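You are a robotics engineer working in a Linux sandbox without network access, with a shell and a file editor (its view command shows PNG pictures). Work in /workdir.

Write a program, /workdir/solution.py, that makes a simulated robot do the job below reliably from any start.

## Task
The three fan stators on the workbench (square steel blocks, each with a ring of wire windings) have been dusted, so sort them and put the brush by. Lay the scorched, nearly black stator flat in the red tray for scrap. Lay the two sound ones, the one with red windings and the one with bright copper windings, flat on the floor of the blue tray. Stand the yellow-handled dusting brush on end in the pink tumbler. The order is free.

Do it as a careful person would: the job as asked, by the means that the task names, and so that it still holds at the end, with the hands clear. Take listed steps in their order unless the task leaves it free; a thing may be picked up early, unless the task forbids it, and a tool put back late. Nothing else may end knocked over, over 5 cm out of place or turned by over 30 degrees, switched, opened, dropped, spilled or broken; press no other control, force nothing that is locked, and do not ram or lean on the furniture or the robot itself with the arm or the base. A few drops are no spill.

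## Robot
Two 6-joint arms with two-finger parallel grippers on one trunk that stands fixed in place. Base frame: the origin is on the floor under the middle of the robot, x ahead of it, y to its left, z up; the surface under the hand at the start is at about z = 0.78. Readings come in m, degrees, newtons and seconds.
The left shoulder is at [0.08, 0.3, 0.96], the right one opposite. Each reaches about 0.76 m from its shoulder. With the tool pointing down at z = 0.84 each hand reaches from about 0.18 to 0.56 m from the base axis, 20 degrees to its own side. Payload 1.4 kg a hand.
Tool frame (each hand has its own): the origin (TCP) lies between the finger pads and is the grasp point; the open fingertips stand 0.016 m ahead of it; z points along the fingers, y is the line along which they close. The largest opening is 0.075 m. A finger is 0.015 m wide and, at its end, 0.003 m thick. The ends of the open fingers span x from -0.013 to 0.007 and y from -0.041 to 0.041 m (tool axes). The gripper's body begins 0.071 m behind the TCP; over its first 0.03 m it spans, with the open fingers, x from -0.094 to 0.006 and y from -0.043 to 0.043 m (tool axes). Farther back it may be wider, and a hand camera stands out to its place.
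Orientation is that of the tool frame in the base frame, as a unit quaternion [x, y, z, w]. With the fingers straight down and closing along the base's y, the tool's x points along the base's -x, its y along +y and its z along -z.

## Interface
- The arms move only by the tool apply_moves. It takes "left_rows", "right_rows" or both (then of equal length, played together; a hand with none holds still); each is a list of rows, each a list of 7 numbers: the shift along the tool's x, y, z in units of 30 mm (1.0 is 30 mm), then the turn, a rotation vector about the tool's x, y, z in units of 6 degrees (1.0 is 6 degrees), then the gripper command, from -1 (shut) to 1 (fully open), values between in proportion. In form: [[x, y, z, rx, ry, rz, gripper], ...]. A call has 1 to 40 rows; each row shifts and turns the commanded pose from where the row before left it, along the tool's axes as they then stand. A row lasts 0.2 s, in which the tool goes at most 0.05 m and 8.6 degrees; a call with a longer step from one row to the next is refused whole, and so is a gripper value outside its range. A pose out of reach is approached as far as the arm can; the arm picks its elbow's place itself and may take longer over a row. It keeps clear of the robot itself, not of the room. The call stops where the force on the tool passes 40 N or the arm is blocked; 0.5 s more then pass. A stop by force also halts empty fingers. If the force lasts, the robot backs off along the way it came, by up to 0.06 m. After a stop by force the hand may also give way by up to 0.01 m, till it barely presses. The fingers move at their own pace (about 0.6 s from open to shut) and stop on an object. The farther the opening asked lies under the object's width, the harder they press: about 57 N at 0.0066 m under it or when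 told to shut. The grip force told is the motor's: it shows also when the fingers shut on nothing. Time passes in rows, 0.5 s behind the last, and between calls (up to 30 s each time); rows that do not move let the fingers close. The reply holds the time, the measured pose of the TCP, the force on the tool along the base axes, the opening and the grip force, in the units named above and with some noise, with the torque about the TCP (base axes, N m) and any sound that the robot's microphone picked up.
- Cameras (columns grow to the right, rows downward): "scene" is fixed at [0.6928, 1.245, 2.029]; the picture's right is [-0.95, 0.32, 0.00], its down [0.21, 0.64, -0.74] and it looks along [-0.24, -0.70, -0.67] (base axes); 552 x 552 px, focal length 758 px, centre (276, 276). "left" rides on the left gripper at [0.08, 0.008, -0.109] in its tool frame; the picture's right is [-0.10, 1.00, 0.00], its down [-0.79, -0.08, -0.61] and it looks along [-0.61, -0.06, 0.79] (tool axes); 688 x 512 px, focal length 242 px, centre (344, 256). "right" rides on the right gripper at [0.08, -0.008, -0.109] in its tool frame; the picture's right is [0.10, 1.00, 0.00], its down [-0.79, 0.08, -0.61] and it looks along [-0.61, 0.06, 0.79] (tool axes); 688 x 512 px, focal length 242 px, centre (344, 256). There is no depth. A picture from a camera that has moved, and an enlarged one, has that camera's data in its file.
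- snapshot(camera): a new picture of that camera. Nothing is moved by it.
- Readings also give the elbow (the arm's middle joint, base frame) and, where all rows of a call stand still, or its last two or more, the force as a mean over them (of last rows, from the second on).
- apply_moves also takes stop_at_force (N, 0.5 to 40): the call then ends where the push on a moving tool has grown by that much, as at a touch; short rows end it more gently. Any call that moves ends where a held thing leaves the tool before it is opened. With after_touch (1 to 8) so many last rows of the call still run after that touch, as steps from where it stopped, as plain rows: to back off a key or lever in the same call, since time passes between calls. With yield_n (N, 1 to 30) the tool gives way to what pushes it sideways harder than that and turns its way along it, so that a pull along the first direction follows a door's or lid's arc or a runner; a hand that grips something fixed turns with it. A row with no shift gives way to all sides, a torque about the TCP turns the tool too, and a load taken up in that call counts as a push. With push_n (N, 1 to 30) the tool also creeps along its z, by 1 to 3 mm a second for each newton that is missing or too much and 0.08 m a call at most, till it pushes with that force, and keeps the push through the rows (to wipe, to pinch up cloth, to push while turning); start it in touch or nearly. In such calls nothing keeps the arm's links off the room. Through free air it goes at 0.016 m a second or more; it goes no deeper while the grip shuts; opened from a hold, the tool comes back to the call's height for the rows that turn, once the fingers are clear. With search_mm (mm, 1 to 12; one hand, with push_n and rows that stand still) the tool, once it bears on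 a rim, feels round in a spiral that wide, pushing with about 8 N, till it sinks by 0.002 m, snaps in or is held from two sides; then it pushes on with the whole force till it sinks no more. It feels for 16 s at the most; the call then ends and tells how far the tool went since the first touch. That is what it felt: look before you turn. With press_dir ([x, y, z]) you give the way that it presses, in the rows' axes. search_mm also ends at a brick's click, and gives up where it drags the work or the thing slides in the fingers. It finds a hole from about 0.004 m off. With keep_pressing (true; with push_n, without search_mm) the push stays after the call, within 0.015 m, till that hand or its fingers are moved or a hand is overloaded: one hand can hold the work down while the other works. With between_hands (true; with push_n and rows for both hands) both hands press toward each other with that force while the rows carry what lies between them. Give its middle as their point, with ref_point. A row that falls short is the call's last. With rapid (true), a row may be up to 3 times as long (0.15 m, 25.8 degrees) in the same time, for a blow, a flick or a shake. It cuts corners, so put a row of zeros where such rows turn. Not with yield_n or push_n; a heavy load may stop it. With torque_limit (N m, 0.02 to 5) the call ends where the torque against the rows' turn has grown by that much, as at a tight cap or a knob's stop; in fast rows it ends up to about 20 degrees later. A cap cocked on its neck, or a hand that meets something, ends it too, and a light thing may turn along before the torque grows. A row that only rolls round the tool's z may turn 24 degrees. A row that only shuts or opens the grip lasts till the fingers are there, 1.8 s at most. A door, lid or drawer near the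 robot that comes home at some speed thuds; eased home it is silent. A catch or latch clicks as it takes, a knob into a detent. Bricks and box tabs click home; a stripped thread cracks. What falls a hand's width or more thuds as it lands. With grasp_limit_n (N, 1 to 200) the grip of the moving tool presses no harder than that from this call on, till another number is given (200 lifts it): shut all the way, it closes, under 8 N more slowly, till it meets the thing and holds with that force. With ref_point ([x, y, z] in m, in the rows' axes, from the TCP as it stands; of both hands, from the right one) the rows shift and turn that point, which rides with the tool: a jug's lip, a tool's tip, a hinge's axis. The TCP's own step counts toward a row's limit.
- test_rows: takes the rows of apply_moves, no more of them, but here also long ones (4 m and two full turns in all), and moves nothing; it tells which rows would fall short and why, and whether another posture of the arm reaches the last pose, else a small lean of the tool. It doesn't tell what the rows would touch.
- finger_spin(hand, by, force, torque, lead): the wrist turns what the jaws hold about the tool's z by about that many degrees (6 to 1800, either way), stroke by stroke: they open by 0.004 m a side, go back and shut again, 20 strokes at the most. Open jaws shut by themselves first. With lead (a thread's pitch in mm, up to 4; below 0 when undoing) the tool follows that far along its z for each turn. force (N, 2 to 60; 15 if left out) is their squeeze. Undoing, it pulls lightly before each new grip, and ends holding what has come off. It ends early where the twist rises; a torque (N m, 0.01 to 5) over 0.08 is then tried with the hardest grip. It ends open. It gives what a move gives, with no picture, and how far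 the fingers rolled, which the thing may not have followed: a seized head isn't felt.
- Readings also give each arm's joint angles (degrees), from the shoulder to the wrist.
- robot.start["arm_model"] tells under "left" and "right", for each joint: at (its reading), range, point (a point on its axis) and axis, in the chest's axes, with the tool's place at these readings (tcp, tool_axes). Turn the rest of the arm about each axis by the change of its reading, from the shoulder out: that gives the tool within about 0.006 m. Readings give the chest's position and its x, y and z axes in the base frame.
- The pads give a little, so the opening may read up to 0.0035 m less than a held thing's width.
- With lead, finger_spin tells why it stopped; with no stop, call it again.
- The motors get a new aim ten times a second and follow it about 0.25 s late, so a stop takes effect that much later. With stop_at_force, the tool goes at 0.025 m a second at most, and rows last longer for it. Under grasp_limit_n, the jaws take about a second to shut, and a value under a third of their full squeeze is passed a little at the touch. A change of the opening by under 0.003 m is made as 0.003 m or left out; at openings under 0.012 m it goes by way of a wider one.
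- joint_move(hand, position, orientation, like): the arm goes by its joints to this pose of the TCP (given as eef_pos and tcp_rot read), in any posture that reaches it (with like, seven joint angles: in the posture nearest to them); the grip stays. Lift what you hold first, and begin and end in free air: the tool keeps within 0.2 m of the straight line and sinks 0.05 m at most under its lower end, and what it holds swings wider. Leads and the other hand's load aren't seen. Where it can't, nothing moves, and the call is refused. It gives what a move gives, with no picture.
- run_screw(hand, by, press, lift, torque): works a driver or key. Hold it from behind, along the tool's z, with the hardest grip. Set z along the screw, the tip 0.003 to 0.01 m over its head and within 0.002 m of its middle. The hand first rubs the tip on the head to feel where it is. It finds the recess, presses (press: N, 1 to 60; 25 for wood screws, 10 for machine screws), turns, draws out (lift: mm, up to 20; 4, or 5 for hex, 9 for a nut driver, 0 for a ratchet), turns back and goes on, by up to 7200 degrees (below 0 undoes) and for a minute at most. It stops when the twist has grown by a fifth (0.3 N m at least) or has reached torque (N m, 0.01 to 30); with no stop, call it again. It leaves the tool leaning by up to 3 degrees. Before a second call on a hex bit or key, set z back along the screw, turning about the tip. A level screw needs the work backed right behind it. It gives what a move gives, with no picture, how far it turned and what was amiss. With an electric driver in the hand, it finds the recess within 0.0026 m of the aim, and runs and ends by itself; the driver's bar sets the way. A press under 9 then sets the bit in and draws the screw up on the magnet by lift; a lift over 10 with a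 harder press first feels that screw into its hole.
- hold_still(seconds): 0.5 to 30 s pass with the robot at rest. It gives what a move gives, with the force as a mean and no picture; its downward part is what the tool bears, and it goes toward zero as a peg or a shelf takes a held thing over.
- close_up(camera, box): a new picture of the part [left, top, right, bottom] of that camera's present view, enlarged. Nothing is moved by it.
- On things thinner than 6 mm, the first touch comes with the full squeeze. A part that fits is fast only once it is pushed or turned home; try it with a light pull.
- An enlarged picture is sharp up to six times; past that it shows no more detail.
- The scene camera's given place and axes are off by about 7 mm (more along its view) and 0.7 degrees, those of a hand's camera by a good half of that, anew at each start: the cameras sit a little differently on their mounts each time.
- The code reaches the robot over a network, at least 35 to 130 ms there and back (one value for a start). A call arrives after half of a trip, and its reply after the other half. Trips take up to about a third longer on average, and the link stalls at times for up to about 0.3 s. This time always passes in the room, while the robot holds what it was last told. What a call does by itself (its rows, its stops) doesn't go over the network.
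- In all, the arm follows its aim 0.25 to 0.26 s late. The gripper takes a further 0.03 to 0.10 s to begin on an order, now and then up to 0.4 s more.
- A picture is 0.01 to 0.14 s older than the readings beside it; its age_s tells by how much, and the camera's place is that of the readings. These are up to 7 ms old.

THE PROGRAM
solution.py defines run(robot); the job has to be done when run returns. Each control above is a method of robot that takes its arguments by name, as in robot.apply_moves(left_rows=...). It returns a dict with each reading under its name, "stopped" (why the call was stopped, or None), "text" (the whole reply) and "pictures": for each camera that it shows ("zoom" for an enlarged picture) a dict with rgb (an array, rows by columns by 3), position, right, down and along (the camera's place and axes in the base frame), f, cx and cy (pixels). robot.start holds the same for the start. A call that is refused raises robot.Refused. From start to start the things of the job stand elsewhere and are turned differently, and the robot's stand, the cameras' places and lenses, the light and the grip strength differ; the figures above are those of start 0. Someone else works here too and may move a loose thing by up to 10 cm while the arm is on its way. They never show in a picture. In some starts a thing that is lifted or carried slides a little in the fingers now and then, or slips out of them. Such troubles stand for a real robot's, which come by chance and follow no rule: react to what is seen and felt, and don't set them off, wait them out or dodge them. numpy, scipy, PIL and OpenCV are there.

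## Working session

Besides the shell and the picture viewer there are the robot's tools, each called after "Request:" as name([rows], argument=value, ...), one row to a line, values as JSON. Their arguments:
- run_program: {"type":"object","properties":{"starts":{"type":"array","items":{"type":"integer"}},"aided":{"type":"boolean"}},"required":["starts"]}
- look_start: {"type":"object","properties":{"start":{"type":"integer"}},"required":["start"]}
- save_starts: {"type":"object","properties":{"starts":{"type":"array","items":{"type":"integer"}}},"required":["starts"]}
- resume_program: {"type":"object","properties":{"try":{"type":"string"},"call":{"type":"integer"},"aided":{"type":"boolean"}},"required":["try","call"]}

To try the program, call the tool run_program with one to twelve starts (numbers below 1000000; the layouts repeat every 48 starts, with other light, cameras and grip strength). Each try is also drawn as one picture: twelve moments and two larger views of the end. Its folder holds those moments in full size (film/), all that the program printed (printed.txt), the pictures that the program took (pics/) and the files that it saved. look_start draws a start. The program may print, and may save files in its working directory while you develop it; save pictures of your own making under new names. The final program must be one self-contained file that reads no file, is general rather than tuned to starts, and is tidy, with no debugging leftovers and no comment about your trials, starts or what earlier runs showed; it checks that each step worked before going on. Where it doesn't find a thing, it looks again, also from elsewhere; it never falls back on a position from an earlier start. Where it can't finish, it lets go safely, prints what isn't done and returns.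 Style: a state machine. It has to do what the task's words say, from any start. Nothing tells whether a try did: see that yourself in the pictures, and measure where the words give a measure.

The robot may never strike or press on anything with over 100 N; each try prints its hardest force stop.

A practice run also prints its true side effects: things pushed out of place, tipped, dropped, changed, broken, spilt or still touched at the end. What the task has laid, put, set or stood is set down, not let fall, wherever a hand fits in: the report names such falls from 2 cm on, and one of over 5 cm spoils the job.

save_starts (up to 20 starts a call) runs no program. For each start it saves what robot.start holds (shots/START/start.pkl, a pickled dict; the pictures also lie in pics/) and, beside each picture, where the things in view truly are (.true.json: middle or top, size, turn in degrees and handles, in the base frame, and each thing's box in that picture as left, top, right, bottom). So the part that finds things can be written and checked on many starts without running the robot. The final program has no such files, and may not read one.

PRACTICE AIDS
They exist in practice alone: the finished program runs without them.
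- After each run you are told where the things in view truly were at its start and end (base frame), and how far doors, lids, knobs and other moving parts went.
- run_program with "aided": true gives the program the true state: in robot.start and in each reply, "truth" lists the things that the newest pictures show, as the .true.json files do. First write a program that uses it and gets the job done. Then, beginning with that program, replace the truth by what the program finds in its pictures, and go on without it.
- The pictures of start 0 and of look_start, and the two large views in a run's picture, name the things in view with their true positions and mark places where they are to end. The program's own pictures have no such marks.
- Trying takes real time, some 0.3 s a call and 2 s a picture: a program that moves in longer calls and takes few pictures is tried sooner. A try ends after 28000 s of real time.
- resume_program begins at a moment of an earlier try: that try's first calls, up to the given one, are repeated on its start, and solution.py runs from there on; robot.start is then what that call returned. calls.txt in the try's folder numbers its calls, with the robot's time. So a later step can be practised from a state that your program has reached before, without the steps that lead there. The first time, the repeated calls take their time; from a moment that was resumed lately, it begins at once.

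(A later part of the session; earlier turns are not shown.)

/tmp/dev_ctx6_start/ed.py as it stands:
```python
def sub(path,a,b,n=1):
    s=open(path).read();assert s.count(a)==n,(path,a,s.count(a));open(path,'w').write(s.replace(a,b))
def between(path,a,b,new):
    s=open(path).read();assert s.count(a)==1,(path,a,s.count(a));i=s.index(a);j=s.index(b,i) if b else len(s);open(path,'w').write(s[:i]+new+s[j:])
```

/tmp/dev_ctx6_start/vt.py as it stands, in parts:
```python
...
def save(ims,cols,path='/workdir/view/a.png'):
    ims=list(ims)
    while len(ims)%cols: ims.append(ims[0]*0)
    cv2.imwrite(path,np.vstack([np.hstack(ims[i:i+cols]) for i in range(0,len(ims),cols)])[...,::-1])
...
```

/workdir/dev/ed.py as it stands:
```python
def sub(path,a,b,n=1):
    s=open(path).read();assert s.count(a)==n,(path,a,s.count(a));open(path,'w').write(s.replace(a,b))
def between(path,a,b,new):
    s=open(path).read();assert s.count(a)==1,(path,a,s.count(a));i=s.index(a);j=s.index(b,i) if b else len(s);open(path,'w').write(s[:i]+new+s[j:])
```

Request:
run_program(starts=[5024,5025,5026,5027,5028,5029,5030,5031,5032,5033,5034,5035])

```text
start 5024: the program ran to its end; ended at 305 s after 274 calls; force stops 0; side effects: none; picture: runs/050_start5024/film.png
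truly, at the start (base frame, m): scorched fan stator middle [0.466, 0.112, 0.802], turned 164.0 degrees; red tray top [0.46, 0.246, 0.783], turned -89.0 degrees; red fan stator middle [0.557, -0.215, 0.799], turned 75.0 degrees; blue tray top [0.453, -0.389, 0.783], turned 162.0 degrees; copper fan stator middle [0.514, -0.012, 0.804], turned -24.0 degrees; yellow dusting brush middle [0.424, -0.133, 0.785], turned 165.0 degrees; pink tumbler middle [0.648, -0.005, 0.829], turned -157.0 degrees; red tray middle [0.46, 0.246, 0.805], turned -89.0 degrees; blue tray middle [0.453, -0.389, 0.794], turned 162.0 degrees; stator bolt middle [0.617, 0.3, 0.783], turned -130.0 degrees; fan rotor middle [0.667, 0.201, 0.796], turned -70.0 degrees; stator bolt middle [0.663, 0.397, 0.783], turned 20.0 degrees; stator bolt middle [0.685, 0.333, 0.783], turned -60.0 degrees; fan regulator board middle [0.68, -0.425, 0.788], turned -86.0 degrees; hank of copper wire middle [0.815, -0.195, 0.786], turned -80.0 degrees
truly, at the end (base frame, m): scorched fan stator middle [0.458, 0.248, 0.805], turned -179.0 degrees; red tray top [0.46, 0.246, 0.783], turned -89.0 degrees; red fan stator middle [0.409, -0.377, 0.802], turned 71.0 degrees; blue tray top [0.453, -0.389, 0.783], turned 162.0 degrees; copper fan stator middle [0.491, -0.402, 0.806], turned -109.0 degrees; yellow dusting brush middle [0.644, -0.016, 0.858], turned -92.0 degrees; pink tumbler middle [0.648, -0.004, 0.829], turned -157.0 degrees; blue tray middle [0.453, -0.389, 0.794], turned 162.0 degrees
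truly, parts that move: test key slides from 0 (shut) to 2 (open) mm: -0 at the start, -0 to -0 on the way, -0 at the end; tester power key slides from 0 (shut) to 2 (open) mm: -0 at the start, -0 to -0 on the way, -0 at the end; bench scale tare button slides from 0 (shut) to 2 (open) mm: -0 at the start, -0 to -0 on the way, -0 at the end
Stopped in CARRY: Stopped('stopped in row 7 (right hand): the held thing left the tool; the commanded pose is now the measured one')
Stopped in LIFT: Stopped('stopped in row 9 (right hand): the held thing left the tool; the commanded pose is now the measured one')
All done.

start 5025: the program ran to its end; ended at 238 s after 207 calls; force stops 0; side effects: none; picture: runs/050_start5025/film.png
truly, at the start (base frame, m): scorched fan stator middle [0.34, 0.038, 0.802], turned 26.0 degrees; red tray top [0.395, 0.349, 0.783], turned -71.0 degrees; red fan stator middle [0.5, -0.2, 0.799], turned -21.0 degrees; blue tray top [0.317, -0.34, 0.783], turned -77.0 degrees; copper fan stator middle [0.558, -0.056, 0.804], turned 115.0 degrees; yellow dusting brush middle [0.334, -0.085, 0.785], turned -1.0 degrees; pink tumbler middle [0.435, 0.025, 0.829], turned 105.0 degrees; red tray middle [0.395, 0.349, 0.805], turned -71.0 degrees; blue tray middle [0.317, -0.34, 0.794], turned -77.0 degrees; stator bolt middle [0.517, 0.35, 0.783], turned -130.0 degrees; fan rotor middle [0.567, 0.251, 0.796], turned -70.0 degrees; fan regulator board middle [0.58, -0.375, 0.788], turned -86.0 degrees; stator bolt middle [0.585, 0.383, 0.783], turned -60.0 degrees; fan capacitor middle [0.55, 0.54, 0.787], turned -30.0 degrees; hank of copper wire middle [0.715, -0.145, 0.786], turned -80.0 degrees; hank of burnt wire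 middle [0.745, -0.225, 0.786], turned -80.0 degrees
truly, at the end (base frame, m): scorched fan stator middle [0.394, 0.347, 0.805], turned 109.0 degrees; red tray top [0.395, 0.349, 0.783], turned -71.0 degrees; red fan stator middle [0.302, -0.291, 0.802], turned 12.0 degrees; blue tray top [0.317, -0.34, 0.783], turned -77.0 degrees; copper fan stator middle [0.325, -0.379, 0.806], turned 15.0 degrees; yellow dusting brush middle [0.429, 0.043, 0.862], turned 110.0 degrees; pink tumbler middle [0.435, 0.025, 0.829], turned 105.0 degrees; blue tray middle [0.317, -0.34, 0.794], turned -77.0 degrees; red tray middle [0.395, 0.349, 0.805], turned -71.0 degrees
truly, parts that move: bench scale tare button slides from 0 (shut) to 2 (open) mm: -0 at the start, -0 to -0 on the way, -0 at the end; test key slides from 0 (shut) to 2 (open) mm: -0 at the start, -0 to -0 on the way, -0 at the end; tester power key slides from 0 (shut) to 2 (open) mm: -0 at the start, -0 to -0 on the way, -0 at the end
All done.

start 5026: the program ran to its end; ended at 188 s after 170 calls; force stops 0; side effects: none; picture: runs/050_start5026/film.png
truly, at the start (base frame, m): scorched fan stator middle [0.365, 0.092, 0.802], turned -130.0 degrees; red tray top [0.382, 0.286, 0.783], turned -58.0 degrees; red fan stator middle [0.579, -0.175, 0.799], turned 106.0 degrees; blue tray top [0.356, -0.393, 0.783], turned 110.0 degrees; copper fan stator middle [0.476, -0.135, 0.804], turned -103.0 degrees; yellow dusting brush middle [0.325, -0.064, 0.785], turned -176.0 degrees; pink tumbler middle [0.58, 0.048, 0.829], turned 75.0 degrees; red tray middle [0.382, 0.286, 0.805], turned -58.0 degrees; blue tray middle [0.356, -0.393, 0.794], turned 110.0 degrees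; stator bolt middle [0.517, 0.3, 0.783], turned -130.0 degrees; fan rotor middle [0.567, 0.201, 0.796], turned -70.0 degrees; stator bolt middle [0.585, 0.333, 0.783], turned -60.0 degrees; stator bolt middle [0.563, 0.397, 0.783], turned 20.0 degrees; fan regulator board middle [0.58, -0.425, 0.788], turned -86.0 degrees; stator bolt middle [0.599, 0.425, 0.783], turned -15.0 degrees; fan capacitor middle [0.55, 0.49, 0.787], turned -30.0 degrees
truly, at the end (base frame, m): scorched fan stator middle [0.386, 0.284, 0.805], turned -148.0 degrees; red tray top [0.382, 0.286, 0.783], turned -58.0 degrees; red fan stator middle [0.371, -0.43, 0.802], turned 21.0 degrees; blue tray top [0.356, -0.393, 0.783], turned 110.0 degrees; copper fan stator middle [0.339, -0.356, 0.806], turned 110.0 degrees; yellow dusting brush middle [0.572, 0.06, 0.862], turned 130.0 degrees; pink tumbler middle [0.584, 0.046, 0.829], turned 74.0 degrees; blue tray middle [0.356, -0.393, 0.794], turned 110.0 degrees; red tray middle [0.382, 0.286, 0.805], turned -58.0 degrees
truly, parts that move: bench scale tare button slides from 0 (shut) to 2 (open) mm: -0 at the start, -0 to -0 on the way, -0 at the end; test key slides from 0 (shut) to 2 (open) mm: -0 at the start, -0 to -0 on the way, -0 at the end; tester power key slides from 0 (shut) to 2 (open) mm: -0 at the start, -0 to -0 on the way, -0 at the end
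All done.

start 5027: the program ran to its end; ended at 227 s after 192 calls; force stops 0; side effects: none; picture: runs/050_start5027/film.png
truly, at the start (base frame, m): scorched fan stator middle [0.422, 0.073, 0.802], turned 166.0 degrees; red tray top [0.498, 0.354, 0.783], turned -137.0 degrees; red fan stator middle [0.616, -0.17, 0.799], turned 66.0 degrees; blue tray top [0.429, -0.262, 0.783], turned -82.0 degrees; copper fan stator middle [0.63, -0.053, 0.804], turned 30.0 degrees; yellow dusting brush middle [0.452, -0.056, 0.785], turned 65.0 degrees; pink tumbler middle [0.608, 0.128, 0.829], turned -59.0 degrees; blue tray middle [0.429, -0.262, 0.794], turned -82.0 degrees; red tray middle [0.498, 0.354, 0.805], turned -137.0 degrees; stator bolt middle [0.617, 0.35, 0.783], turned -130.0 degrees; fan rotor middle [0.667, 0.251, 0.796], turned -70.0 degrees; fan regulator board middle [0.68, -0.375, 0.788], turned -86.0 degrees; fan capacitor middle [0.65, 0.54, 0.787], turned -30.0 degrees
truly, at the end (base frame, m): scorched fan stator middle [0.499, 0.352, 0.805], turned -136.0 degrees; red tray top [0.498, 0.354, 0.783], turned -137.0 degrees; red fan stator middle [0.433, -0.297, 0.802], turned 9.0 degrees; blue tray top [0.429, -0.262, 0.783], turned -82.0 degrees; copper fan stator middle [0.415, -0.218, 0.806], turned -64.0 degrees; yellow dusting brush middle [0.619, 0.145, 0.862], turned 58.0 degrees; pink tumbler middle [0.609, 0.129, 0.829], turned -60.0 degrees; red tray middle [0.498, 0.354, 0.805], turned -137.0 degrees
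truly, parts that move: test key slides from 0 (shut) to 2 (open) mm: -0 at the start, -0 to -0 on the way, -0 at the end; tester power key slides from 0 (shut) to 2 (open) mm: -0 at the start, -0 to -0 on the way, -0 at the end; bench scale tare button slides from 0 (shut) to 2 (open) mm: -0 at the start, -0 to -0 on the way, -0 at the end
All done.

start 5028: the program ran to its end; ended at 252 s after 228 calls; force stops 0; side effects: none; picture: runs/050_start5028/film.png
truly, at the start (base frame, m): scorched fan stator middle [0.334, 0.072, 0.802], turned -120.0 degrees; red tray top [0.403, 0.404, 0.783], turned 4.0 degrees; red fan stator middle [0.615, -0.089, 0.799], turned 178.0 degrees; blue tray top [0.425, -0.204, 0.783], turned 58.0 degrees; copper fan stator middle [0.586, 0.017, 0.804], turned -15.0 degrees; yellow dusting brush middle [0.49, 0.028, 0.785], turned 87.0 degrees; pink tumbler middle [0.564, 0.171, 0.829], turned 132.0 degrees; red tray middle [0.403, 0.404, 0.805], turned 4.0 degrees; blue tray middle [0.425, -0.204, 0.794], turned 58.0 degrees; stator bolt middle [0.567, 0.4, 0.783], turned -130.0 degrees; fan rotor middle [0.617, 0.301, 0.796], turned -70.0 degrees; fan regulator board middle [0.63, -0.325, 0.788], turned -86.0 degrees; stator bolt middle [0.635, 0.433, 0.783], turned -60.0 degrees; fan capacitor middle [0.6, 0.59, 0.787], turned -30.0 degrees; lead of the bench iron middle [0.775, -0.399, 0.786]; hank of burnt wire middle [0.795, -0.175, 0.786], turned -80.0 degrees
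truly, at the end (base frame, m): scorched fan stator middle [0.4, 0.406, 0.805], turned -86.0 degrees; red tray top [0.403, 0.404, 0.783], turned 4.0 degrees; red fan stator middle [0.449, -0.173, 0.802], turned -122.0 degrees; blue tray top [0.425, -0.204, 0.783], turned 58.0 degrees; copper fan stator middle [0.405, -0.237, 0.806], turned -32.0 degrees; yellow dusting brush middle [0.563, 0.183, 0.858], turned 114.0 degrees; pink tumbler middle [0.564, 0.171, 0.829], turned 132.0 degrees; red tray middle [0.403, 0.404, 0.805], turned 4.0 degrees
truly, parts that move: test key slides from 0 (shut) to 2 (open) mm: -0 at the start, -0 to -0 on the way, -0 at the end; tester power key slides from 0 (shut) to 2 (open) mm: -0 at the start, -0 to -0 on the way, -0 at the end; bench scale tare button slides from 0 (shut) to 2 (open) mm: -0 at the start, -0 to -0 on the way, -0 at the end
All done.

start 5029: the program ran to its end; ended at 346 s after 299 calls; force stops 0; side effects: none; picture: runs/050_start5029/film.png
truly, at the start (base frame, m): scorched fan stator middle [0.435, 0.163, 0.802], turned 13.0 degrees; red tray top [0.492, 0.326, 0.783], turned 38.0 degrees; red fan stator middle [0.685, -0.065, 0.799], turned 52.0 degrees; blue tray top [0.502, -0.17, 0.783], turned -27.0 degrees; copper fan stator middle [0.653, 0.08, 0.804], turned -10.0 degrees; yellow dusting brush middle [0.476, 0.089, 0.785], turned -177.0 degrees; pink tumbler middle [0.671, 0.177, 0.829], turned 171.0 degrees; red tray middle [0.492, 0.326, 0.805], turned 38.0 degrees; blue tray middle [0.502, -0.17, 0.794], turned -27.0 degrees; fan rotor middle [0.717, 0.351, 0.796], turned -70.0 degrees; fan regulator board middle [0.73, -0.275, 0.788], turned -86.0 degrees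; stator bolt middle [0.735, 0.483, 0.783], turned -60.0 degrees
truly, at the end (base frame, m): scorched fan stator middle [0.495, 0.325, 0.805], turned 39.0 degrees; red tray top [0.492, 0.326, 0.783], turned 38.0 degrees; red fan stator middle [0.535, -0.19, 0.802], turned -28.0 degrees; blue tray top [0.502, -0.17, 0.783], turned -27.0 degrees; copper fan stator middle [0.463, -0.146, 0.806], turned -27.0 degrees; yellow dusting brush middle [0.658, 0.173, 0.859], turned 159.0 degrees; pink tumbler middle [0.671, 0.177, 0.829], turned 171.0 degrees
truly, parts that move: test key slides from 0 (shut) to 2 (open) mm: -0 at the start, -0 to -0 on the way, -0 at the end; tester power key slides from 0 (shut) to 2 (open) mm: -0 at the start, -0 to -0 on the way, -0 at the end; bench scale tare button slides from 0 (shut) to 2 (open) mm: -0 at the start, -0 to -0 on the way, -0 at the end
All done.

start 5030: the program ran to its end; ended at 304 s after 269 calls; force stops 0; side effects: none; picture: runs/050_start5030/film.png
truly, at the start (base frame, m): scorched fan stator middle [0.424, 0.045, 0.802], turned 115.0 degrees; red tray top [0.393, 0.238, 0.783], turned 43.0 degrees; red fan stator middle [0.593, -0.212, 0.799], turned 102.0 degrees; blue tray top [0.385, -0.272, 0.783], turned -131.0 degrees; copper fan stator middle [0.562, -0.091, 0.804], turned -20.0 degrees; yellow dusting brush middle [0.36, -0.085, 0.785], turned 175.0 degrees; pink tumbler middle [0.648, 0.043, 0.829], turned 130.0 degrees; blue tray middle [0.385, -0.272, 0.794], turned -131.0 degrees; red tray middle [0.393, 0.238, 0.805], turned 43.0 degrees; stator bolt middle [0.567, 0.3, 0.783], turned -130.0 degrees; fan rotor middle [0.617, 0.201, 0.796], turned -70.0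 degrees; stator bolt middle [0.635, 0.333, 0.783], turned -60.0 degrees; fan regulator board middle [0.63, -0.425, 0.788], turned -86.0 degrees; fan capacitor middle [0.6, 0.49, 0.787], turned -30.0 degrees; hank of copper wire middle [0.765, -0.195, 0.786], turned -80.0 degrees; hank of burnt wire middle [0.795, -0.275, 0.786], turned -80.0 degrees
truly, at the end (base frame, m): scorched fan stator middle [0.403, 0.245, 0.805], turned 133.0 degrees; red fan stator middle [0.412, -0.239, 0.802], turned 138.0 degrees; copper fan stator middle [0.352, -0.3, 0.806], turned 46.0 degrees; yellow dusting brush middle [0.642, 0.062, 0.863], turned 139.0 degrees; pink tumbler middle [0.648, 0.043, 0.829], turned 130.0 degrees
truly, parts that move: test key slides from 0 (shut) to 2 (open) mm: -0 at the start, -0 to -0 on the way, -0 at the end; bench scale tare button slides from 0 (shut) to 2 (open) mm: -0 at the start, -0 to -0 on the way, -0 at the end; tester power key slides from 0 (shut) to 2 (open) mm: -0 at the start, -0 to -0 on the way, -0 at the end; third right small parts cabinet drawer slides from 0 (shut) to 125 (open) mm: 0 at the start, 0 to 0 on the way, 0 at the end
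Stopped in CARRY: Stopped('stopped in row 5 (left hand): the held thing left the tool; the commanded pose is now the measured one')
All done.

start 5031: the program ran to its end; ended at 368 s after 326 calls; force stops 0; side effects: none; picture: runs/050_start5031/film.png
truly, at the start (base frame, m): scorched fan stator middle [0.388, 0.068, 0.802], turned 141.0 degrees; red tray top [0.426, 0.353, 0.783], turned -26.0 degrees; red fan stator middle [0.648, -0.136, 0.799], turned 24.0 degrees; blue tray top [0.459, -0.293, 0.783], turned 45.0 degrees; copper fan stator middle [0.606, -0.025, 0.804], turned -71.0 degrees; yellow dusting brush middle [0.53, -0.031, 0.785], turned -90.0 degrees; pink tumbler middle [0.54, 0.203, 0.829], turned -95.0 degrees; red tray middle [0.426, 0.353, 0.805], turned -26.0 degrees; blue tray middle [0.459, -0.293, 0.794], turned 45.0 degrees; stator bolt middle [0.617, 0.4, 0.783], turned -130.0 degrees; fan rotor middle [0.667, 0.301, 0.796], turned -70.0 degrees; fan regulator board middle [0.68, -0.325, 0.788], turned -86.0 degrees; fan capacitor middle [0.65, 0.59, 0.787], turned -30.0 degrees; lead of the bench iron middle [0.825, -0.399, 0.786]
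truly, at the end (base frame, m): scorched fan stator middle [0.433, 0.35, 0.805], turned 153.0 degrees; red tray top [0.426, 0.353, 0.783], turned -26.0 degrees; red fan stator middle [0.493, -0.265, 0.802], turned 135.0 degrees; copper fan stator middle [0.427, -0.32, 0.806], turned -46.0 degrees; yellow dusting brush middle [0.535, 0.192, 0.858], turned -134.0 degrees; pink tumbler middle [0.54, 0.203, 0.829], turned -95.0 degrees; red tray middle [0.426, 0.353, 0.805], turned -26.0 degrees
truly, parts that move: test key slides from 0 (shut) to 2 (open) mm: -0 at the start, -0 to -0 on the way, -0 at the end; tester power key slides from 0 (shut) to 2 (open) mm: -0 at the start, -0 to -0 on the way, -0 at the end; bench scale tare button slides from 0 (shut) to 2 (open) mm: -0 at the start, -0 to -0 on the way, -0 at the end
All done.

start 5032: the program ran to its end; ended at 225 s after 210 calls; force stops 0; side effects: none; picture: runs/050_start5032/film.png
truly, at the start (base frame, m): scorched fan stator middle [0.337, 0.109, 0.802], turned -10.0 degrees; red tray top [0.397, 0.251, 0.783], turned -97.0 degrees; red fan stator middle [0.561, -0.154, 0.799], turned 113.0 degrees; blue tray top [0.379, -0.329, 0.783], turned -106.0 degrees; copper fan stator middle [0.491, 0.03, 0.804], turned 89.0 degrees; yellow dusting brush middle [0.416, -0.072, 0.785], turned -175.0 degrees; pink tumbler middle [0.586, 0.117, 0.829], turned -121.0 degrees; red tray middle [0.397, 0.251, 0.805], turned -97.0 degrees; blue tray middle [0.379, -0.329, 0.794], turned -106.0 degrees; stator bolt middle [0.567, 0.35, 0.783], turned -130.0 degrees; fan rotor middle [0.617, 0.251, 0.796], turned -70.0 degrees; fan regulator board middle [0.63, -0.375, 0.788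], turned -86.0 degrees; stator bolt middle [0.635, 0.383, 0.783], turned -60.0 degrees; stator bolt middle [0.613, 0.447, 0.783], turned 20.0 degrees; stator bolt middle [0.649, 0.475, 0.783], turned -15.0 degrees; fan capacitor middle [0.6, 0.54, 0.787], turned -30.0 degrees
truly, at the end (base frame, m): scorched fan stator middle [0.404, 0.249, 0.805], turned -8.0 degrees; red tray top [0.397, 0.251, 0.783], turned -97.0 degrees; red fan stator middle [0.389, -0.29, 0.802], turned -17.0 degrees; blue tray top [0.379, -0.329, 0.783], turned -106.0 degrees; copper fan stator middle [0.366, -0.368, 0.806], turned -15.0 degrees; yellow dusting brush middle [0.589, 0.1, 0.862], turned -82.0 degrees; pink tumbler middle [0.586, 0.117, 0.829], turned -121.0 degrees; blue tray middle [0.379, -0.329, 0.794], turned -106.0 degrees; red tray middle [0.397, 0.251, 0.805], turned -97.0 degrees
truly, parts that move: test key slides from 0 (shut) to 2 (open) mm: -0 at the start, -0 to -0 on the way, -0 at the end; bench scale tare button slides from 0 (shut) to 2 (open) mm: -0 at the start, -0 to -0 on the way, -0 at the end; tester power key slides from 0 (shut) to 2 (open) mm: -0 at the start, -0 to -0 on the way, -0 at the end
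Stopped in CARRY: Stopped('stopped in row 7 (right hand): the held thing left the tool; the commanded pose is now the measured one')
All done.

start 5033: the program ran to its end; ended at 754 s after 646 calls; force stops 0; side effects: tumbler tipped; tumbler was pushed out of place; picture: runs/050_start5033/film.png
truly, at the start (base frame, m): scorched fan stator middle [0.396, 0.094, 0.802], turned 58.0 degrees; red tray top [0.446, 0.358, 0.783], turned 32.0 degrees; red fan stator middle [0.665, -0.194, 0.799], turned 113.0 degrees; blue tray top [0.431, -0.37, 0.783], turned 16.0 degrees; copper fan stator middle [0.628, 0.032, 0.804], turned 61.0 degrees; yellow dusting brush middle [0.505, -0.056, 0.785], turned 8.0 degrees; pink tumbler middle [0.623, 0.136, 0.829], turned 112.0 degrees; red tray middle [0.446, 0.358, 0.805], turned 32.0 degrees; blue tray middle [0.431, -0.37, 0.794], turned 16.0 degrees; stator bolt middle [0.617, 0.35, 0.783], turned -130.0 degrees; fan rotor middle [0.667, 0.251, 0.796], turned -70.0 degrees; fan regulator board middle [0.68, -0.375, 0.788], turned -86.0 degrees; stator bolt middle [0.685, 0.383, 0.783], turned -60.0 degrees; fan capacitor middle [0.65, 0.54, 0.787], turned -30.0 degrees
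truly, at the end (base frame, m): scorched fan stator middle [0.446, 0.357, 0.805], turned 32.0 degrees; red tray top [0.446, 0.358, 0.783], turned 32.0 degrees; red fan stator middle [0.392, -0.381, 0.802], turned 104.0 degrees; blue tray top [0.431, -0.37, 0.783], turned 16.0 degrees; copper fan stator middle [0.469, -0.357, 0.806], turned 17.0 degrees; yellow dusting brush middle [0.565, -0.243, 0.785], turned 122.0 degrees; pink tumbler middle [0.717, 0.01, 0.81], turned 83.0 degrees; blue tray middle [0.431, -0.37, 0.794], turned 16.0 degrees; red tray middle [0.446, 0.358, 0.805], turned 32.0 degrees
truly, parts that move: test key slides from 0 (shut) to 2 (open) mm: -0 at the start, -0 to -0 on the way, -0 at the end; tester power key slides from 0 (shut) to 2 (open) mm: -0 at the start, -0 to -0 on the way, -0 at the end; station power key slides from 0 (shut) to 2 (open) mm: -0 at the start, -0 to -0 on the way, -0 at the end; bench scale tare button slides from 0 (shut) to 2 (open) mm: -0 at the start, -0 to -0 on the way, -0 at the end
Not done: the brush is not in the tumbler

start 5034: the program ran to its end; ended at 237 s after 219 calls; force stops 0; side effects: none; picture: runs/050_start5034/film.png
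truly, at the start (base frame, m): scorched fan stator middle [0.398, 0.004, 0.802], turned 37.0 degrees; red tray top [0.452, 0.283, 0.783], turned 127.0 degrees; red fan stator middle [0.604, -0.205, 0.799], turned -118.0 degrees; blue tray top [0.431, -0.366, 0.783], turned -82.0 degrees; copper fan stator middle [0.621, -0.093, 0.804], turned -84.0 degrees; yellow dusting brush middle [0.44, -0.144, 0.785], turned 34.0 degrees; pink tumbler middle [0.659, 0.065, 0.829], turned -142.0 degrees; red tray middle [0.452, 0.283, 0.805], turned 127.0 degrees; blue tray middle [0.431, -0.366, 0.794], turned -82.0 degrees; stator bolt middle [0.617, 0.3, 0.783], turned -130.0 degrees; fan rotor middle [0.667, 0.201, 0.796], turned -70.0 degrees; stator bolt middle [0.663, 0.397, 0.783], turned 20.0 degrees; stator bolt middle [0.685, 0.333, 0.783], turned -60.0 degrees; fan regulator board middle [0.68, -0.425, 0.788], turned -86.0 degrees; fan capacitor middle [0.65, 0.49, 0.787], turned -30.0 degrees; stator bolt middle [0.699, 0.425, 0.783], turned -15.0 degrees
truly, at the end (base frame, m): scorched fan stator middle [0.45, 0.28, 0.805], turned 127.0 degrees; red tray top [0.452, 0.283, 0.783], turned 127.0 degrees; red fan stator middle [0.424, -0.324, 0.802], turned 99.0 degrees; blue tray top [0.431, -0.366, 0.783], turned -82.0 degrees; copper fan stator middle [0.437, -0.408, 0.806], turned -172.0 degrees; yellow dusting brush middle [0.675, 0.08, 0.862], turned 44.0 degrees; pink tumbler middle [0.662, 0.066, 0.829], turned -142.0 degrees; blue tray middle [0.431, -0.366, 0.794], turned -82.0 degrees
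truly, parts that move: test key slides from 0 (shut) to 2 (open) mm: -0 at the start, -0 to -0 on the way, -0 at the end; tester power key slides from 0 (shut) to 2 (open) mm: -0 at the start, -0 to -0 on the way, -0 at the end
Stopped in LIFT: Stopped('stopped in row 2 (right hand): the held thing left the tool; the commanded pose is now the measured one')
All done.

start 5035: the program ran to its end; ended at 220 s after 208 calls; force stops 0; side effects: none; picture: runs/050_start5035/film.png
truly, at the start (base frame, m): scorched fan stator middle [0.375, 0.017, 0.802], turned -170.0 degrees; red tray top [0.423, 0.296, 0.783], turned 69.0 degrees; red fan stator middle [0.617, -0.241, 0.799], turned -85.0 degrees; blue tray top [0.402, -0.286, 0.783], turned -133.0 degrees; copper fan stator middle [0.626, -0.032, 0.804], turned 10.0 degrees; yellow dusting brush middle [0.49, -0.087, 0.785], turned -154.0 degrees; pink tumbler middle [0.477, 0.04, 0.829], turned -73.0 degrees; red tray middle [0.423, 0.296, 0.805], turned 69.0 degrees; blue tray middle [0.402, -0.286, 0.794], turned -133.0 degrees; stator bolt middle [0.567, 0.3, 0.783], turned -130.0 degrees; fan rotor middle [0.617, 0.201, 0.796], turned -70.0 degrees; stator bolt middle [0.635, 0.333, 0.783], turned -60.0 degrees; fan regulator board middle [0.63, -0.425, 0.788], turned -86.0 degrees; hank of copper wire middle [0.765, -0.195, 0.786], turned -80.0 degrees; hank of burnt wire middle [0.795, -0.275, 0.786], turned -80.0 degrees; lead of the bench iron middle [0.775, -0.499, 0.786]
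truly, at the end (base frame, m): scorched fan stator middle [0.43, 0.294, 0.805], turned -111.0 degrees; red tray top [0.423, 0.296, 0.783], turned 69.0 degrees; red fan stator middle [0.434, -0.258, 0.802], turned -43.0 degrees; copper fan stator middle [0.374, -0.313, 0.806], turned 47.0 degrees; yellow dusting brush middle [0.476, 0.022, 0.862], turned -94.0 degrees; pink tumbler middle [0.477, 0.04, 0.829], turned -73.0 degrees; blue tray middle [0.402, -0.286, 0.794], turned -133.0 degrees; red tray middle [0.423, 0.296, 0.805], turned 69.0 degrees
truly, parts that move: bench scale tare button slides from 0 (shut) to 2 (open) mm: -0 at the start, -0 to -0 on the way, -0 at the end; station power key slides from 0 (shut) to 2 (open) mm: -0 at the start, -0 to -0 on the way, -0 at the end; test key slides from 0 (shut) to 2 (open) mm: -0 at the start, -0 to -0 on the way, -0 at the end
All done.
```

View /workdir/runs/050_start5033/film.png

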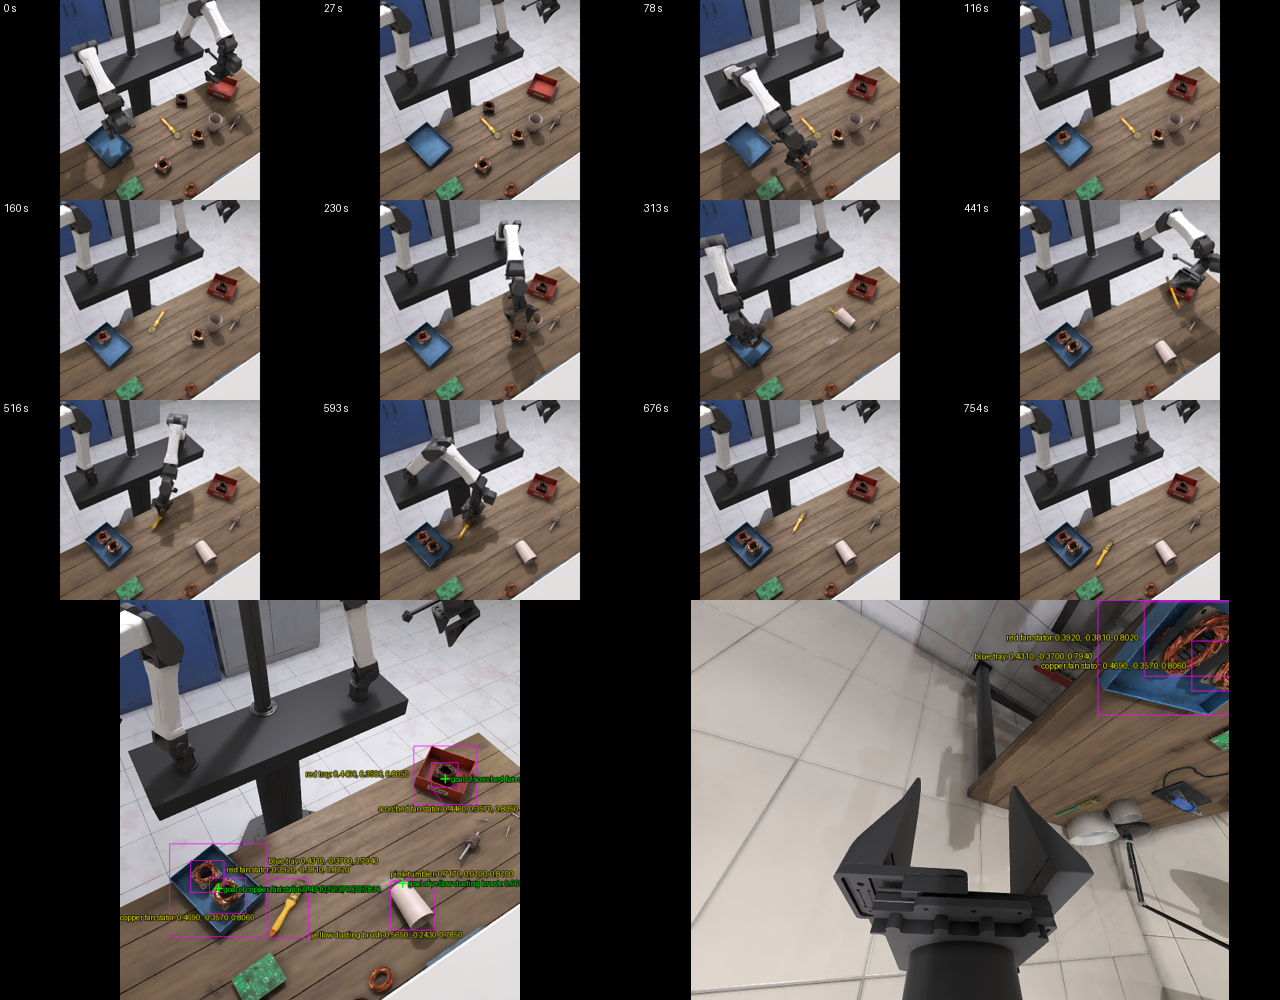

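```bash
cd /workdir/runs/050_start5033; cp /workdir/solution.py /workdir/dev/final_v1.py.txt; ls pics | wc -l; ls pics | grep png | tr '\n' ' ' | cut -c1-2600; echo; ls film
```

```text
632
000_left.png 000_right.png 000_scene.png 006_scene.png 007_scene.png 008_zoom.png 009_zoom.png 010_zoom.png 011_zoom.png 012_zoom.png 013_zoom.png 014_zoom.png 015_zoom.png 018_left.png 020_zoom.png 024_scene.png 025_zoom.png 026_zoom.png 027_zoom.png 028_zoom.png 029_zoom.png 030_zoom.png 031_zoom.png 032_zoom.png 036_zoom.png 039_zoom.png 049_zoom.png 053_zoom.png 054_zoom.png 055_left.png 056_zoom.png 067_zoom.png 069_scene.png 070_zoom.png 071_zoom.png 072_zoom.png 073_zoom.png 074_zoom.png 075_zoom.png 076_zoom.png 079_right.png 081_zoom.png 086_zoom.png 100_zoom.png 103_zoom.png 105_zoom.png 106_right.png 107_zoom.png 117_zoom.png 120_scene.png 121_zoom.png 122_zoom.png 123_zoom.png 124_zoom.png 125_zoom.png 126_zoom.png 127_zoom.png 131_right.png 134_right.png 143_right.png 146_right.png 147_zoom.png 160_right.png 163_scene.png 164_zoom.png 165_zoom.png 166_zoom.png 167_zoom.png 168_zoom.png 169_zoom.png 170_zoom.png 174_zoom.png 177_zoom.png 188_right.png 191_zoom.png 192_zoom.png 194_right.png 195_zoom.png 198_zoom.png 200_zoom.png 203_zoom.png 214_scene.png 215_zoom.png 216_zoom.png 217_zoom.png 218_zoom.png 219_zoom.png 220_zoom.png 221_zoom.png 222_zoom.png 223_zoom.png 224_zoom.png 229_zoom.png 233_zoom.png 252_scene.png 253_zoom.png 254_zoom.png 255_zoom.png 256_zoom.png 257_zoom.png 258_zoom.png 259_zoom.png 260_zoom.png 261_zoom.png 262_zoom.png 263_zoom.png 265_left.png 266_zoom.png 267_zoom.png 268_zoom.png 269_zoom.png 270_zoom.png 271_zoom.png 275_left.png 276_zoom.png 277_zoom.png 278_zoom.png 283_zoom.png 286_zoom.png 297_zoom.png 301_zoom.png 302_zoom.png 303_right.png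 304_zoom.png 315_zoom.png 318_scene.png 319_zoom.png 320_zoom.png 321_zoom.png 322_zoom.png 323_zoom.png 324_zoom.png 325_zoom.png 326_zoom.png 327_zoom.png 328_zoom.png 331_zoom.png 334_zoom.png 341_zoom.png 344_zoom.png 345_zoom.png 346_zoom.png 348_zoom.png 349_zoom.png 350_zoom.png 352_zoom.png 353_zoom.png 354_zoom.png 357_zoom.png 358_zoom.png 359_zoom.png 361_zoom.png 362_zoom.png 363_zoom.png 373_zoom.png 376_scene.png 377_zoom.png 378_zoom.png 379_zoom.png 380_zoom.png 381_zoom.png 382_zoom.png 383_zoom.png 384_zoom.png 385_zoom.png 386_zoom.png 389_zoom.png 392_zoom.png 402_zoom.png 404_zoom.png 405_zoom.png 406_zoom.png 408_zoom.png 409_zoom.png 410_zoom.png 412_zoom.png 413_zoom.png 414_zoom.png 416_zoom.png 417_zoom.png 418_zoom.png 421_zoom.png 422_zoom.png 423_zoom.png 433_zoom.png 435_scene.png 436_zoom.png 437_zoom.png 438_zoom.png 439_zoom.png 440_zoom.png 441_zoom.png 442_zoom.png 443_zoom.png 444_zoom.png 445_zoom.png 449_zoom.png 456_zoom.png 467

00_0s.png
01_27s.png
02_78s.png
03_116s.png
04_160s.png
05_230s.png
06_313s.png
07_441s.png
08_516s.png
09_593s.png
10_676s.png
11_754s.png
```

```bash
cd /workdir/runs/050_start5033; python3 - <<'E'
from PIL import Image
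fs=['pics/214_scene.png','film/05_230s.png','pics/229_zoom.png','pics/233_zoom.png','pics/252_scene.png']
ims=[]
for f in fs:
    im=Image.open(f).convert('RGB')
    if 'zoom' not in f:
        w,h=im.size;im=im.crop((int(w*.5),int(h*.35),int(w*.95),int(h*.8)))
    im=im.resize((int(im.width*380/im.height),380));ims.append(im)
W=1300;o=Image.new('RGB',(W,760));x=y=0
for im in ims:
    if x+im.width>W: x=0;y+=380
    o.paste(im,(x,y));x+=im.width
o.save('/workdir/view/a.png')
E
sed -n 224,252p calls.txt | tr '\n' ';'
```

```text
224 260.5 s close_up;225 260.7 s close_up;226 260.9 s close_up;227 261.1 s close_up;228 261.3 s close_up;229 261.6 s close_up;230 262.1 s close_up;231 262.5 s close_up;232 262.9 s close_up;233 263.5 s close_up;234 264.2 s close_up;235 269.1 s apply_moves;236 269.2 s snapshot;237 269.5 s close_up;238 269.7 s close_up;239 269.9 s close_up;240 270.1 s close_up;241 270.6 s close_up;242 271.2 s close_up;243 276.5 s apply_moves;244 281.1 s apply_moves;245 281.1 s snapshot;246 281.4 s close_up;247 281.7 s close_up;248 282.1 s close_up;249 287.2 s apply_moves;250 293.5 s apply_moves;251 294.3 s apply_moves;252 294.4 s close_up;
```

View /workdir/view/a.png

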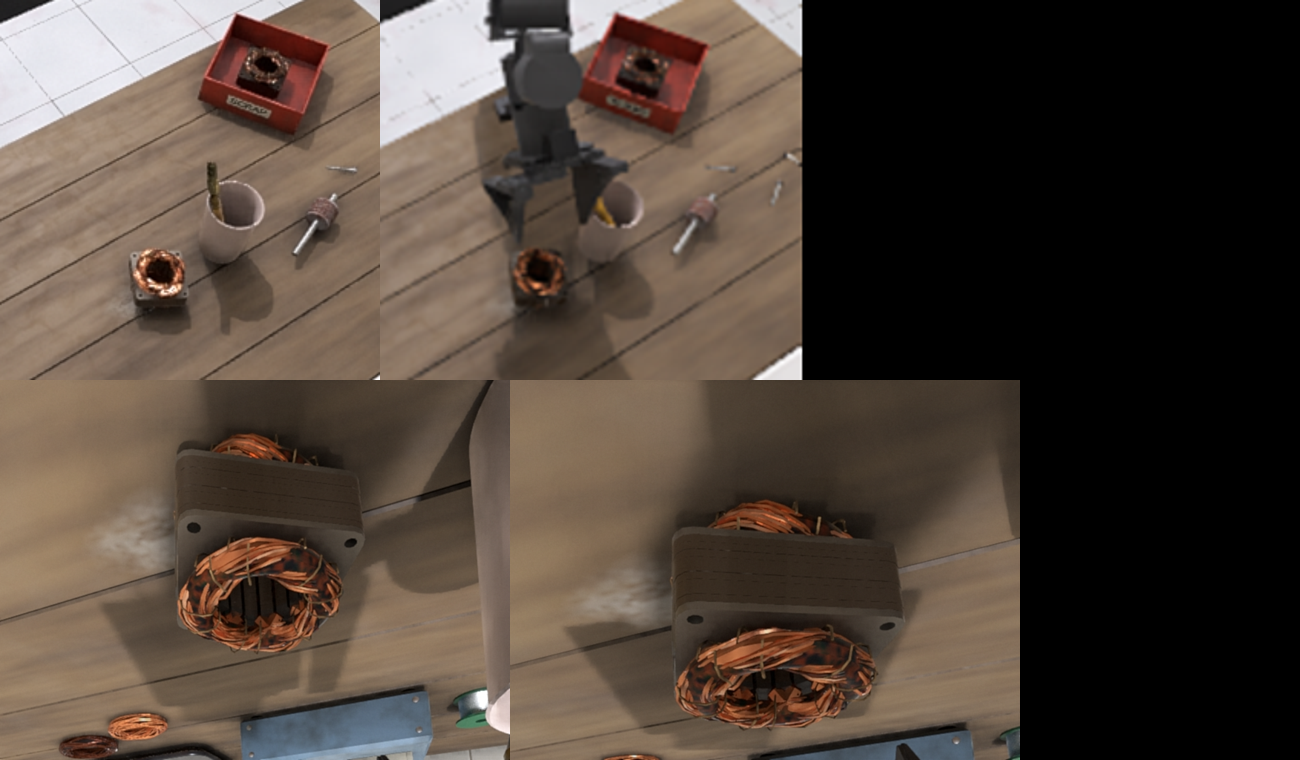

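```bash
cd /workdir/runs/050_start5033; sed -n 192,224p calls.txt | sed -e 's/ s apply_moves/m/' -e 's/ s close_up/z/' -e 's/ s snapshot/S/' | tr '\n' ';'; python3 - <<'E'
from PIL import Image
im=Image.open('pics/252_scene.png').convert('RGB');w,h=im.size
im.crop((int(w*.35),int(h*.25),int(w*.95),int(h*.85))).resize((520,520)).save('/workdir/view/a.png')
E
```

```text
192 218.7z;193 218.9z;194 219.2z;195 219.6z;196 220.0z;197 220.4z;198 220.9z;199 228.8m;200 229.5m;201 230.3m;202 230.4z;203 231.7m;204 232.5m;205 233.3m;206 233.3z;207 234.3m;208 235.0m;209 235.8m;210 236.6m;211 237.4m;212 238.6m;213 240.5m;214 241.3m;215 242.1m;216 242.9m;217 243.6m;218 244.5m;219 245.3m;220 250.5m;221 253.8m;222 260.1m;223 260.2S;224 260.5z;
```

View /workdir/view/a.png

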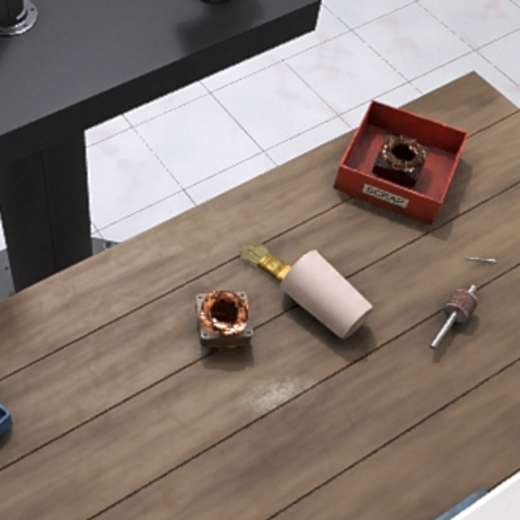

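```bash
cd /workdir; cat > solution.py <<'E'
import sys
sys.path.insert(0,'/workdir/dev')
import ed
from PIL import Image
def run(robot):
    r=robot.hold_still(seconds=0.5)
    s=robot.close_up(camera='scene',box=[300,200,480,380])
    Image.fromarray(s['pictures']['zoom']['rgb']).save('look.png')
    print({k:r[k] for k in('left_eef_pos','left_tcp_rot','left_force')})
    print([(t['name'],t['centre'],t.get('yaw'),t.get('tilt')) for t in s.get('truth',[]) if 'brush' in t['name'] or 'tumbler' in t['name']])
E
```

```text
(no output)
```

Request:
resume_program(try="050_start5033", call=219, aided=true)

```text
start 5033: the program ran to its end; ended at 246 s after 2 calls; force stops 0; side effects: tumbler tipped; tumbler was pushed out of place; stator b copper is still touched; picture: runs/051_start5033/film.png
truly, at the start (base frame, m): scorched fan stator middle [0.396, 0.094, 0.802], turned 58.0 degrees; red tray top [0.446, 0.358, 0.783], turned 32.0 degrees; red fan stator middle [0.665, -0.194, 0.799], turned 113.0 degrees; blue tray top [0.431, -0.37, 0.783], turned 16.0 degrees; copper fan stator middle [0.628, 0.032, 0.804], turned 61.0 degrees; yellow dusting brush middle [0.505, -0.056, 0.785], turned 8.0 degrees; pink tumbler middle [0.623, 0.136, 0.829], turned 112.0 degrees; red tray middle [0.446, 0.358, 0.805], turned 32.0 degrees; blue tray middle [0.431, -0.37, 0.794], turned 16.0 degrees; stator bolt middle [0.617, 0.35, 0.783], turned -130.0 degrees; fan rotor middle [0.667, 0.251, 0.796], turned -70.0 degrees; fan regulator board middle [0.68, -0.375, 0.788], turned -86.0 degrees; stator bolt middle [0.685, 0.383, 0.783], turned -60.0 degrees; fan capacitor middle [0.65, 0.54, 0.787], turned -30.0 degrees
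truly, at the end (base frame, m): scorched fan stator middle [0.446, 0.357, 0.805], turned 32.0 degrees; red tray top [0.446, 0.358, 0.783], turned 32.0 degrees; red fan stator middle [0.392, -0.381, 0.802], turned 104.0 degrees; blue tray top [0.431, -0.37, 0.783], turned 16.0 degrees; copper fan stator middle [0.628, 0.032, 0.804], turned 61.0 degrees; yellow dusting brush middle [0.52, 0.12, 0.788], turned -164.0 degrees; pink tumbler middle [0.57, 0.13, 0.809], turned 102.0 degrees; fan rotor middle [0.667, 0.251, 0.796], turned -70.0 degrees; hank of copper wire middle [0.815, -0.145, 0.786], turned -80.0 degrees; test key middle [0.882, -0.022, 0.832], slid to -0.0 (shut 0.0, open 0.002); stator bolt middle [0.617, 0.35, 0.783], turned -130.0 degrees; hank of burnt wire middle [0.845, -0.225, 0.786], turned -80.0 degrees; coil tester middle [0.95, 0.03, 0.835], turned -90.0 degrees; stator bolt middle [0.685, 0.383, 0.783], turned -60.0 degrees; red tray middle [0.446, 0.358, 0.805], turned 32.0 degrees; blue tray middle [0.431, -0.37, 0.794], turned 16.0 degrees
truly, parts that move: test key slides from 0 (shut) to 2 (open) mm: -0 at the start, -0 to -0 on the way, -0 at the end; tester power key slides from 0 (shut) to 2 (open) mm: -0 at the start, -0 to -0 on the way, -0 at the end; station power key slides from 0 (shut) to 2 (open) mm: -0 at the start, -0 to -0 on the way, -0 at the end
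{'left_eef_pos': [0.6309, 0.0325, 0.8136], 'left_tcp_rot': [0.106, 0.915, -0.046, 0.387], 'left_force': [0.5, -0.3, 6.4]}
[('yellow dusting brush', [0.52, 0.12, 0.788], -164.0, 178), ('pink tumbler', [0.57, 0.13, 0.809], 102.0, 87)]
```

Request:
resume_program(try="050_start5033", call=220, aided=true)

```text
start 5033: the program ran to its end; ended at 252 s after 2 calls; force stops 0; side effects: tumbler tipped; tumbler was pushed out of place; stator b copper is still touched; picture: runs/052_start5033/film.png
truly, at the start (base frame, m): scorched fan stator middle [0.396, 0.094, 0.802], turned 58.0 degrees; red tray top [0.446, 0.358, 0.783], turned 32.0 degrees; red fan stator middle [0.665, -0.194, 0.799], turned 113.0 degrees; blue tray top [0.431, -0.37, 0.783], turned 16.0 degrees; copper fan stator middle [0.628, 0.032, 0.804], turned 61.0 degrees; yellow dusting brush middle [0.505, -0.056, 0.785], turned 8.0 degrees; pink tumbler middle [0.623, 0.136, 0.829], turned 112.0 degrees; red tray middle [0.446, 0.358, 0.805], turned 32.0 degrees; blue tray middle [0.431, -0.37, 0.794], turned 16.0 degrees; stator bolt middle [0.617, 0.35, 0.783], turned -130.0 degrees; fan rotor middle [0.667, 0.251, 0.796], turned -70.0 degrees; fan regulator board middle [0.68, -0.375, 0.788], turned -86.0 degrees; stator bolt middle [0.685, 0.383, 0.783], turned -60.0 degrees; fan capacitor middle [0.65, 0.54, 0.787], turned -30.0 degrees
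truly, at the end (base frame, m): scorched fan stator middle [0.446, 0.357, 0.805], turned 32.0 degrees; red tray top [0.446, 0.358, 0.783], turned 32.0 degrees; red fan stator middle [0.392, -0.381, 0.802], turned 104.0 degrees; blue tray top [0.431, -0.37, 0.783], turned 16.0 degrees; copper fan stator middle [0.528, 0.003, 0.804], turned 63.0 degrees; yellow dusting brush middle [0.52, 0.12, 0.788], turned -164.0 degrees; pink tumbler middle [0.57, 0.13, 0.809], turned 102.0 degrees; fan rotor middle [0.667, 0.251, 0.796], turned -70.0 degrees; hank of copper wire middle [0.815, -0.145, 0.786], turned -80.0 degrees; stator bolt middle [0.617, 0.35, 0.783], turned -130.0 degrees; red tray middle [0.446, 0.358, 0.805], turned 32.0 degrees; blue tray middle [0.431, -0.37, 0.794], turned 16.0 degrees; hank of burnt wire middle [0.845, -0.225, 0.786], turned -80.0 degrees; fan regulator board middle [0.68, -0.375, 0.788], turned -86.0 degrees; reel of solder middle [0.905, 0.165, 0.792], turned -90.0 degrees; stator bolt middle [0.685, 0.383, 0.783], turned -60.0 degrees
{'left_eef_pos': [0.5266, 0.001, 0.8164], 'left_tcp_rot': [0.086, 0.902, -0.051, 0.42], 'left_force': [5.7, -0.5, 3.3]}
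[('yellow dusting brush', [0.52, 0.12, 0.788], -164.0, 178), ('pink tumbler', [0.57, 0.13, 0.809], 102.0, 87)]
```

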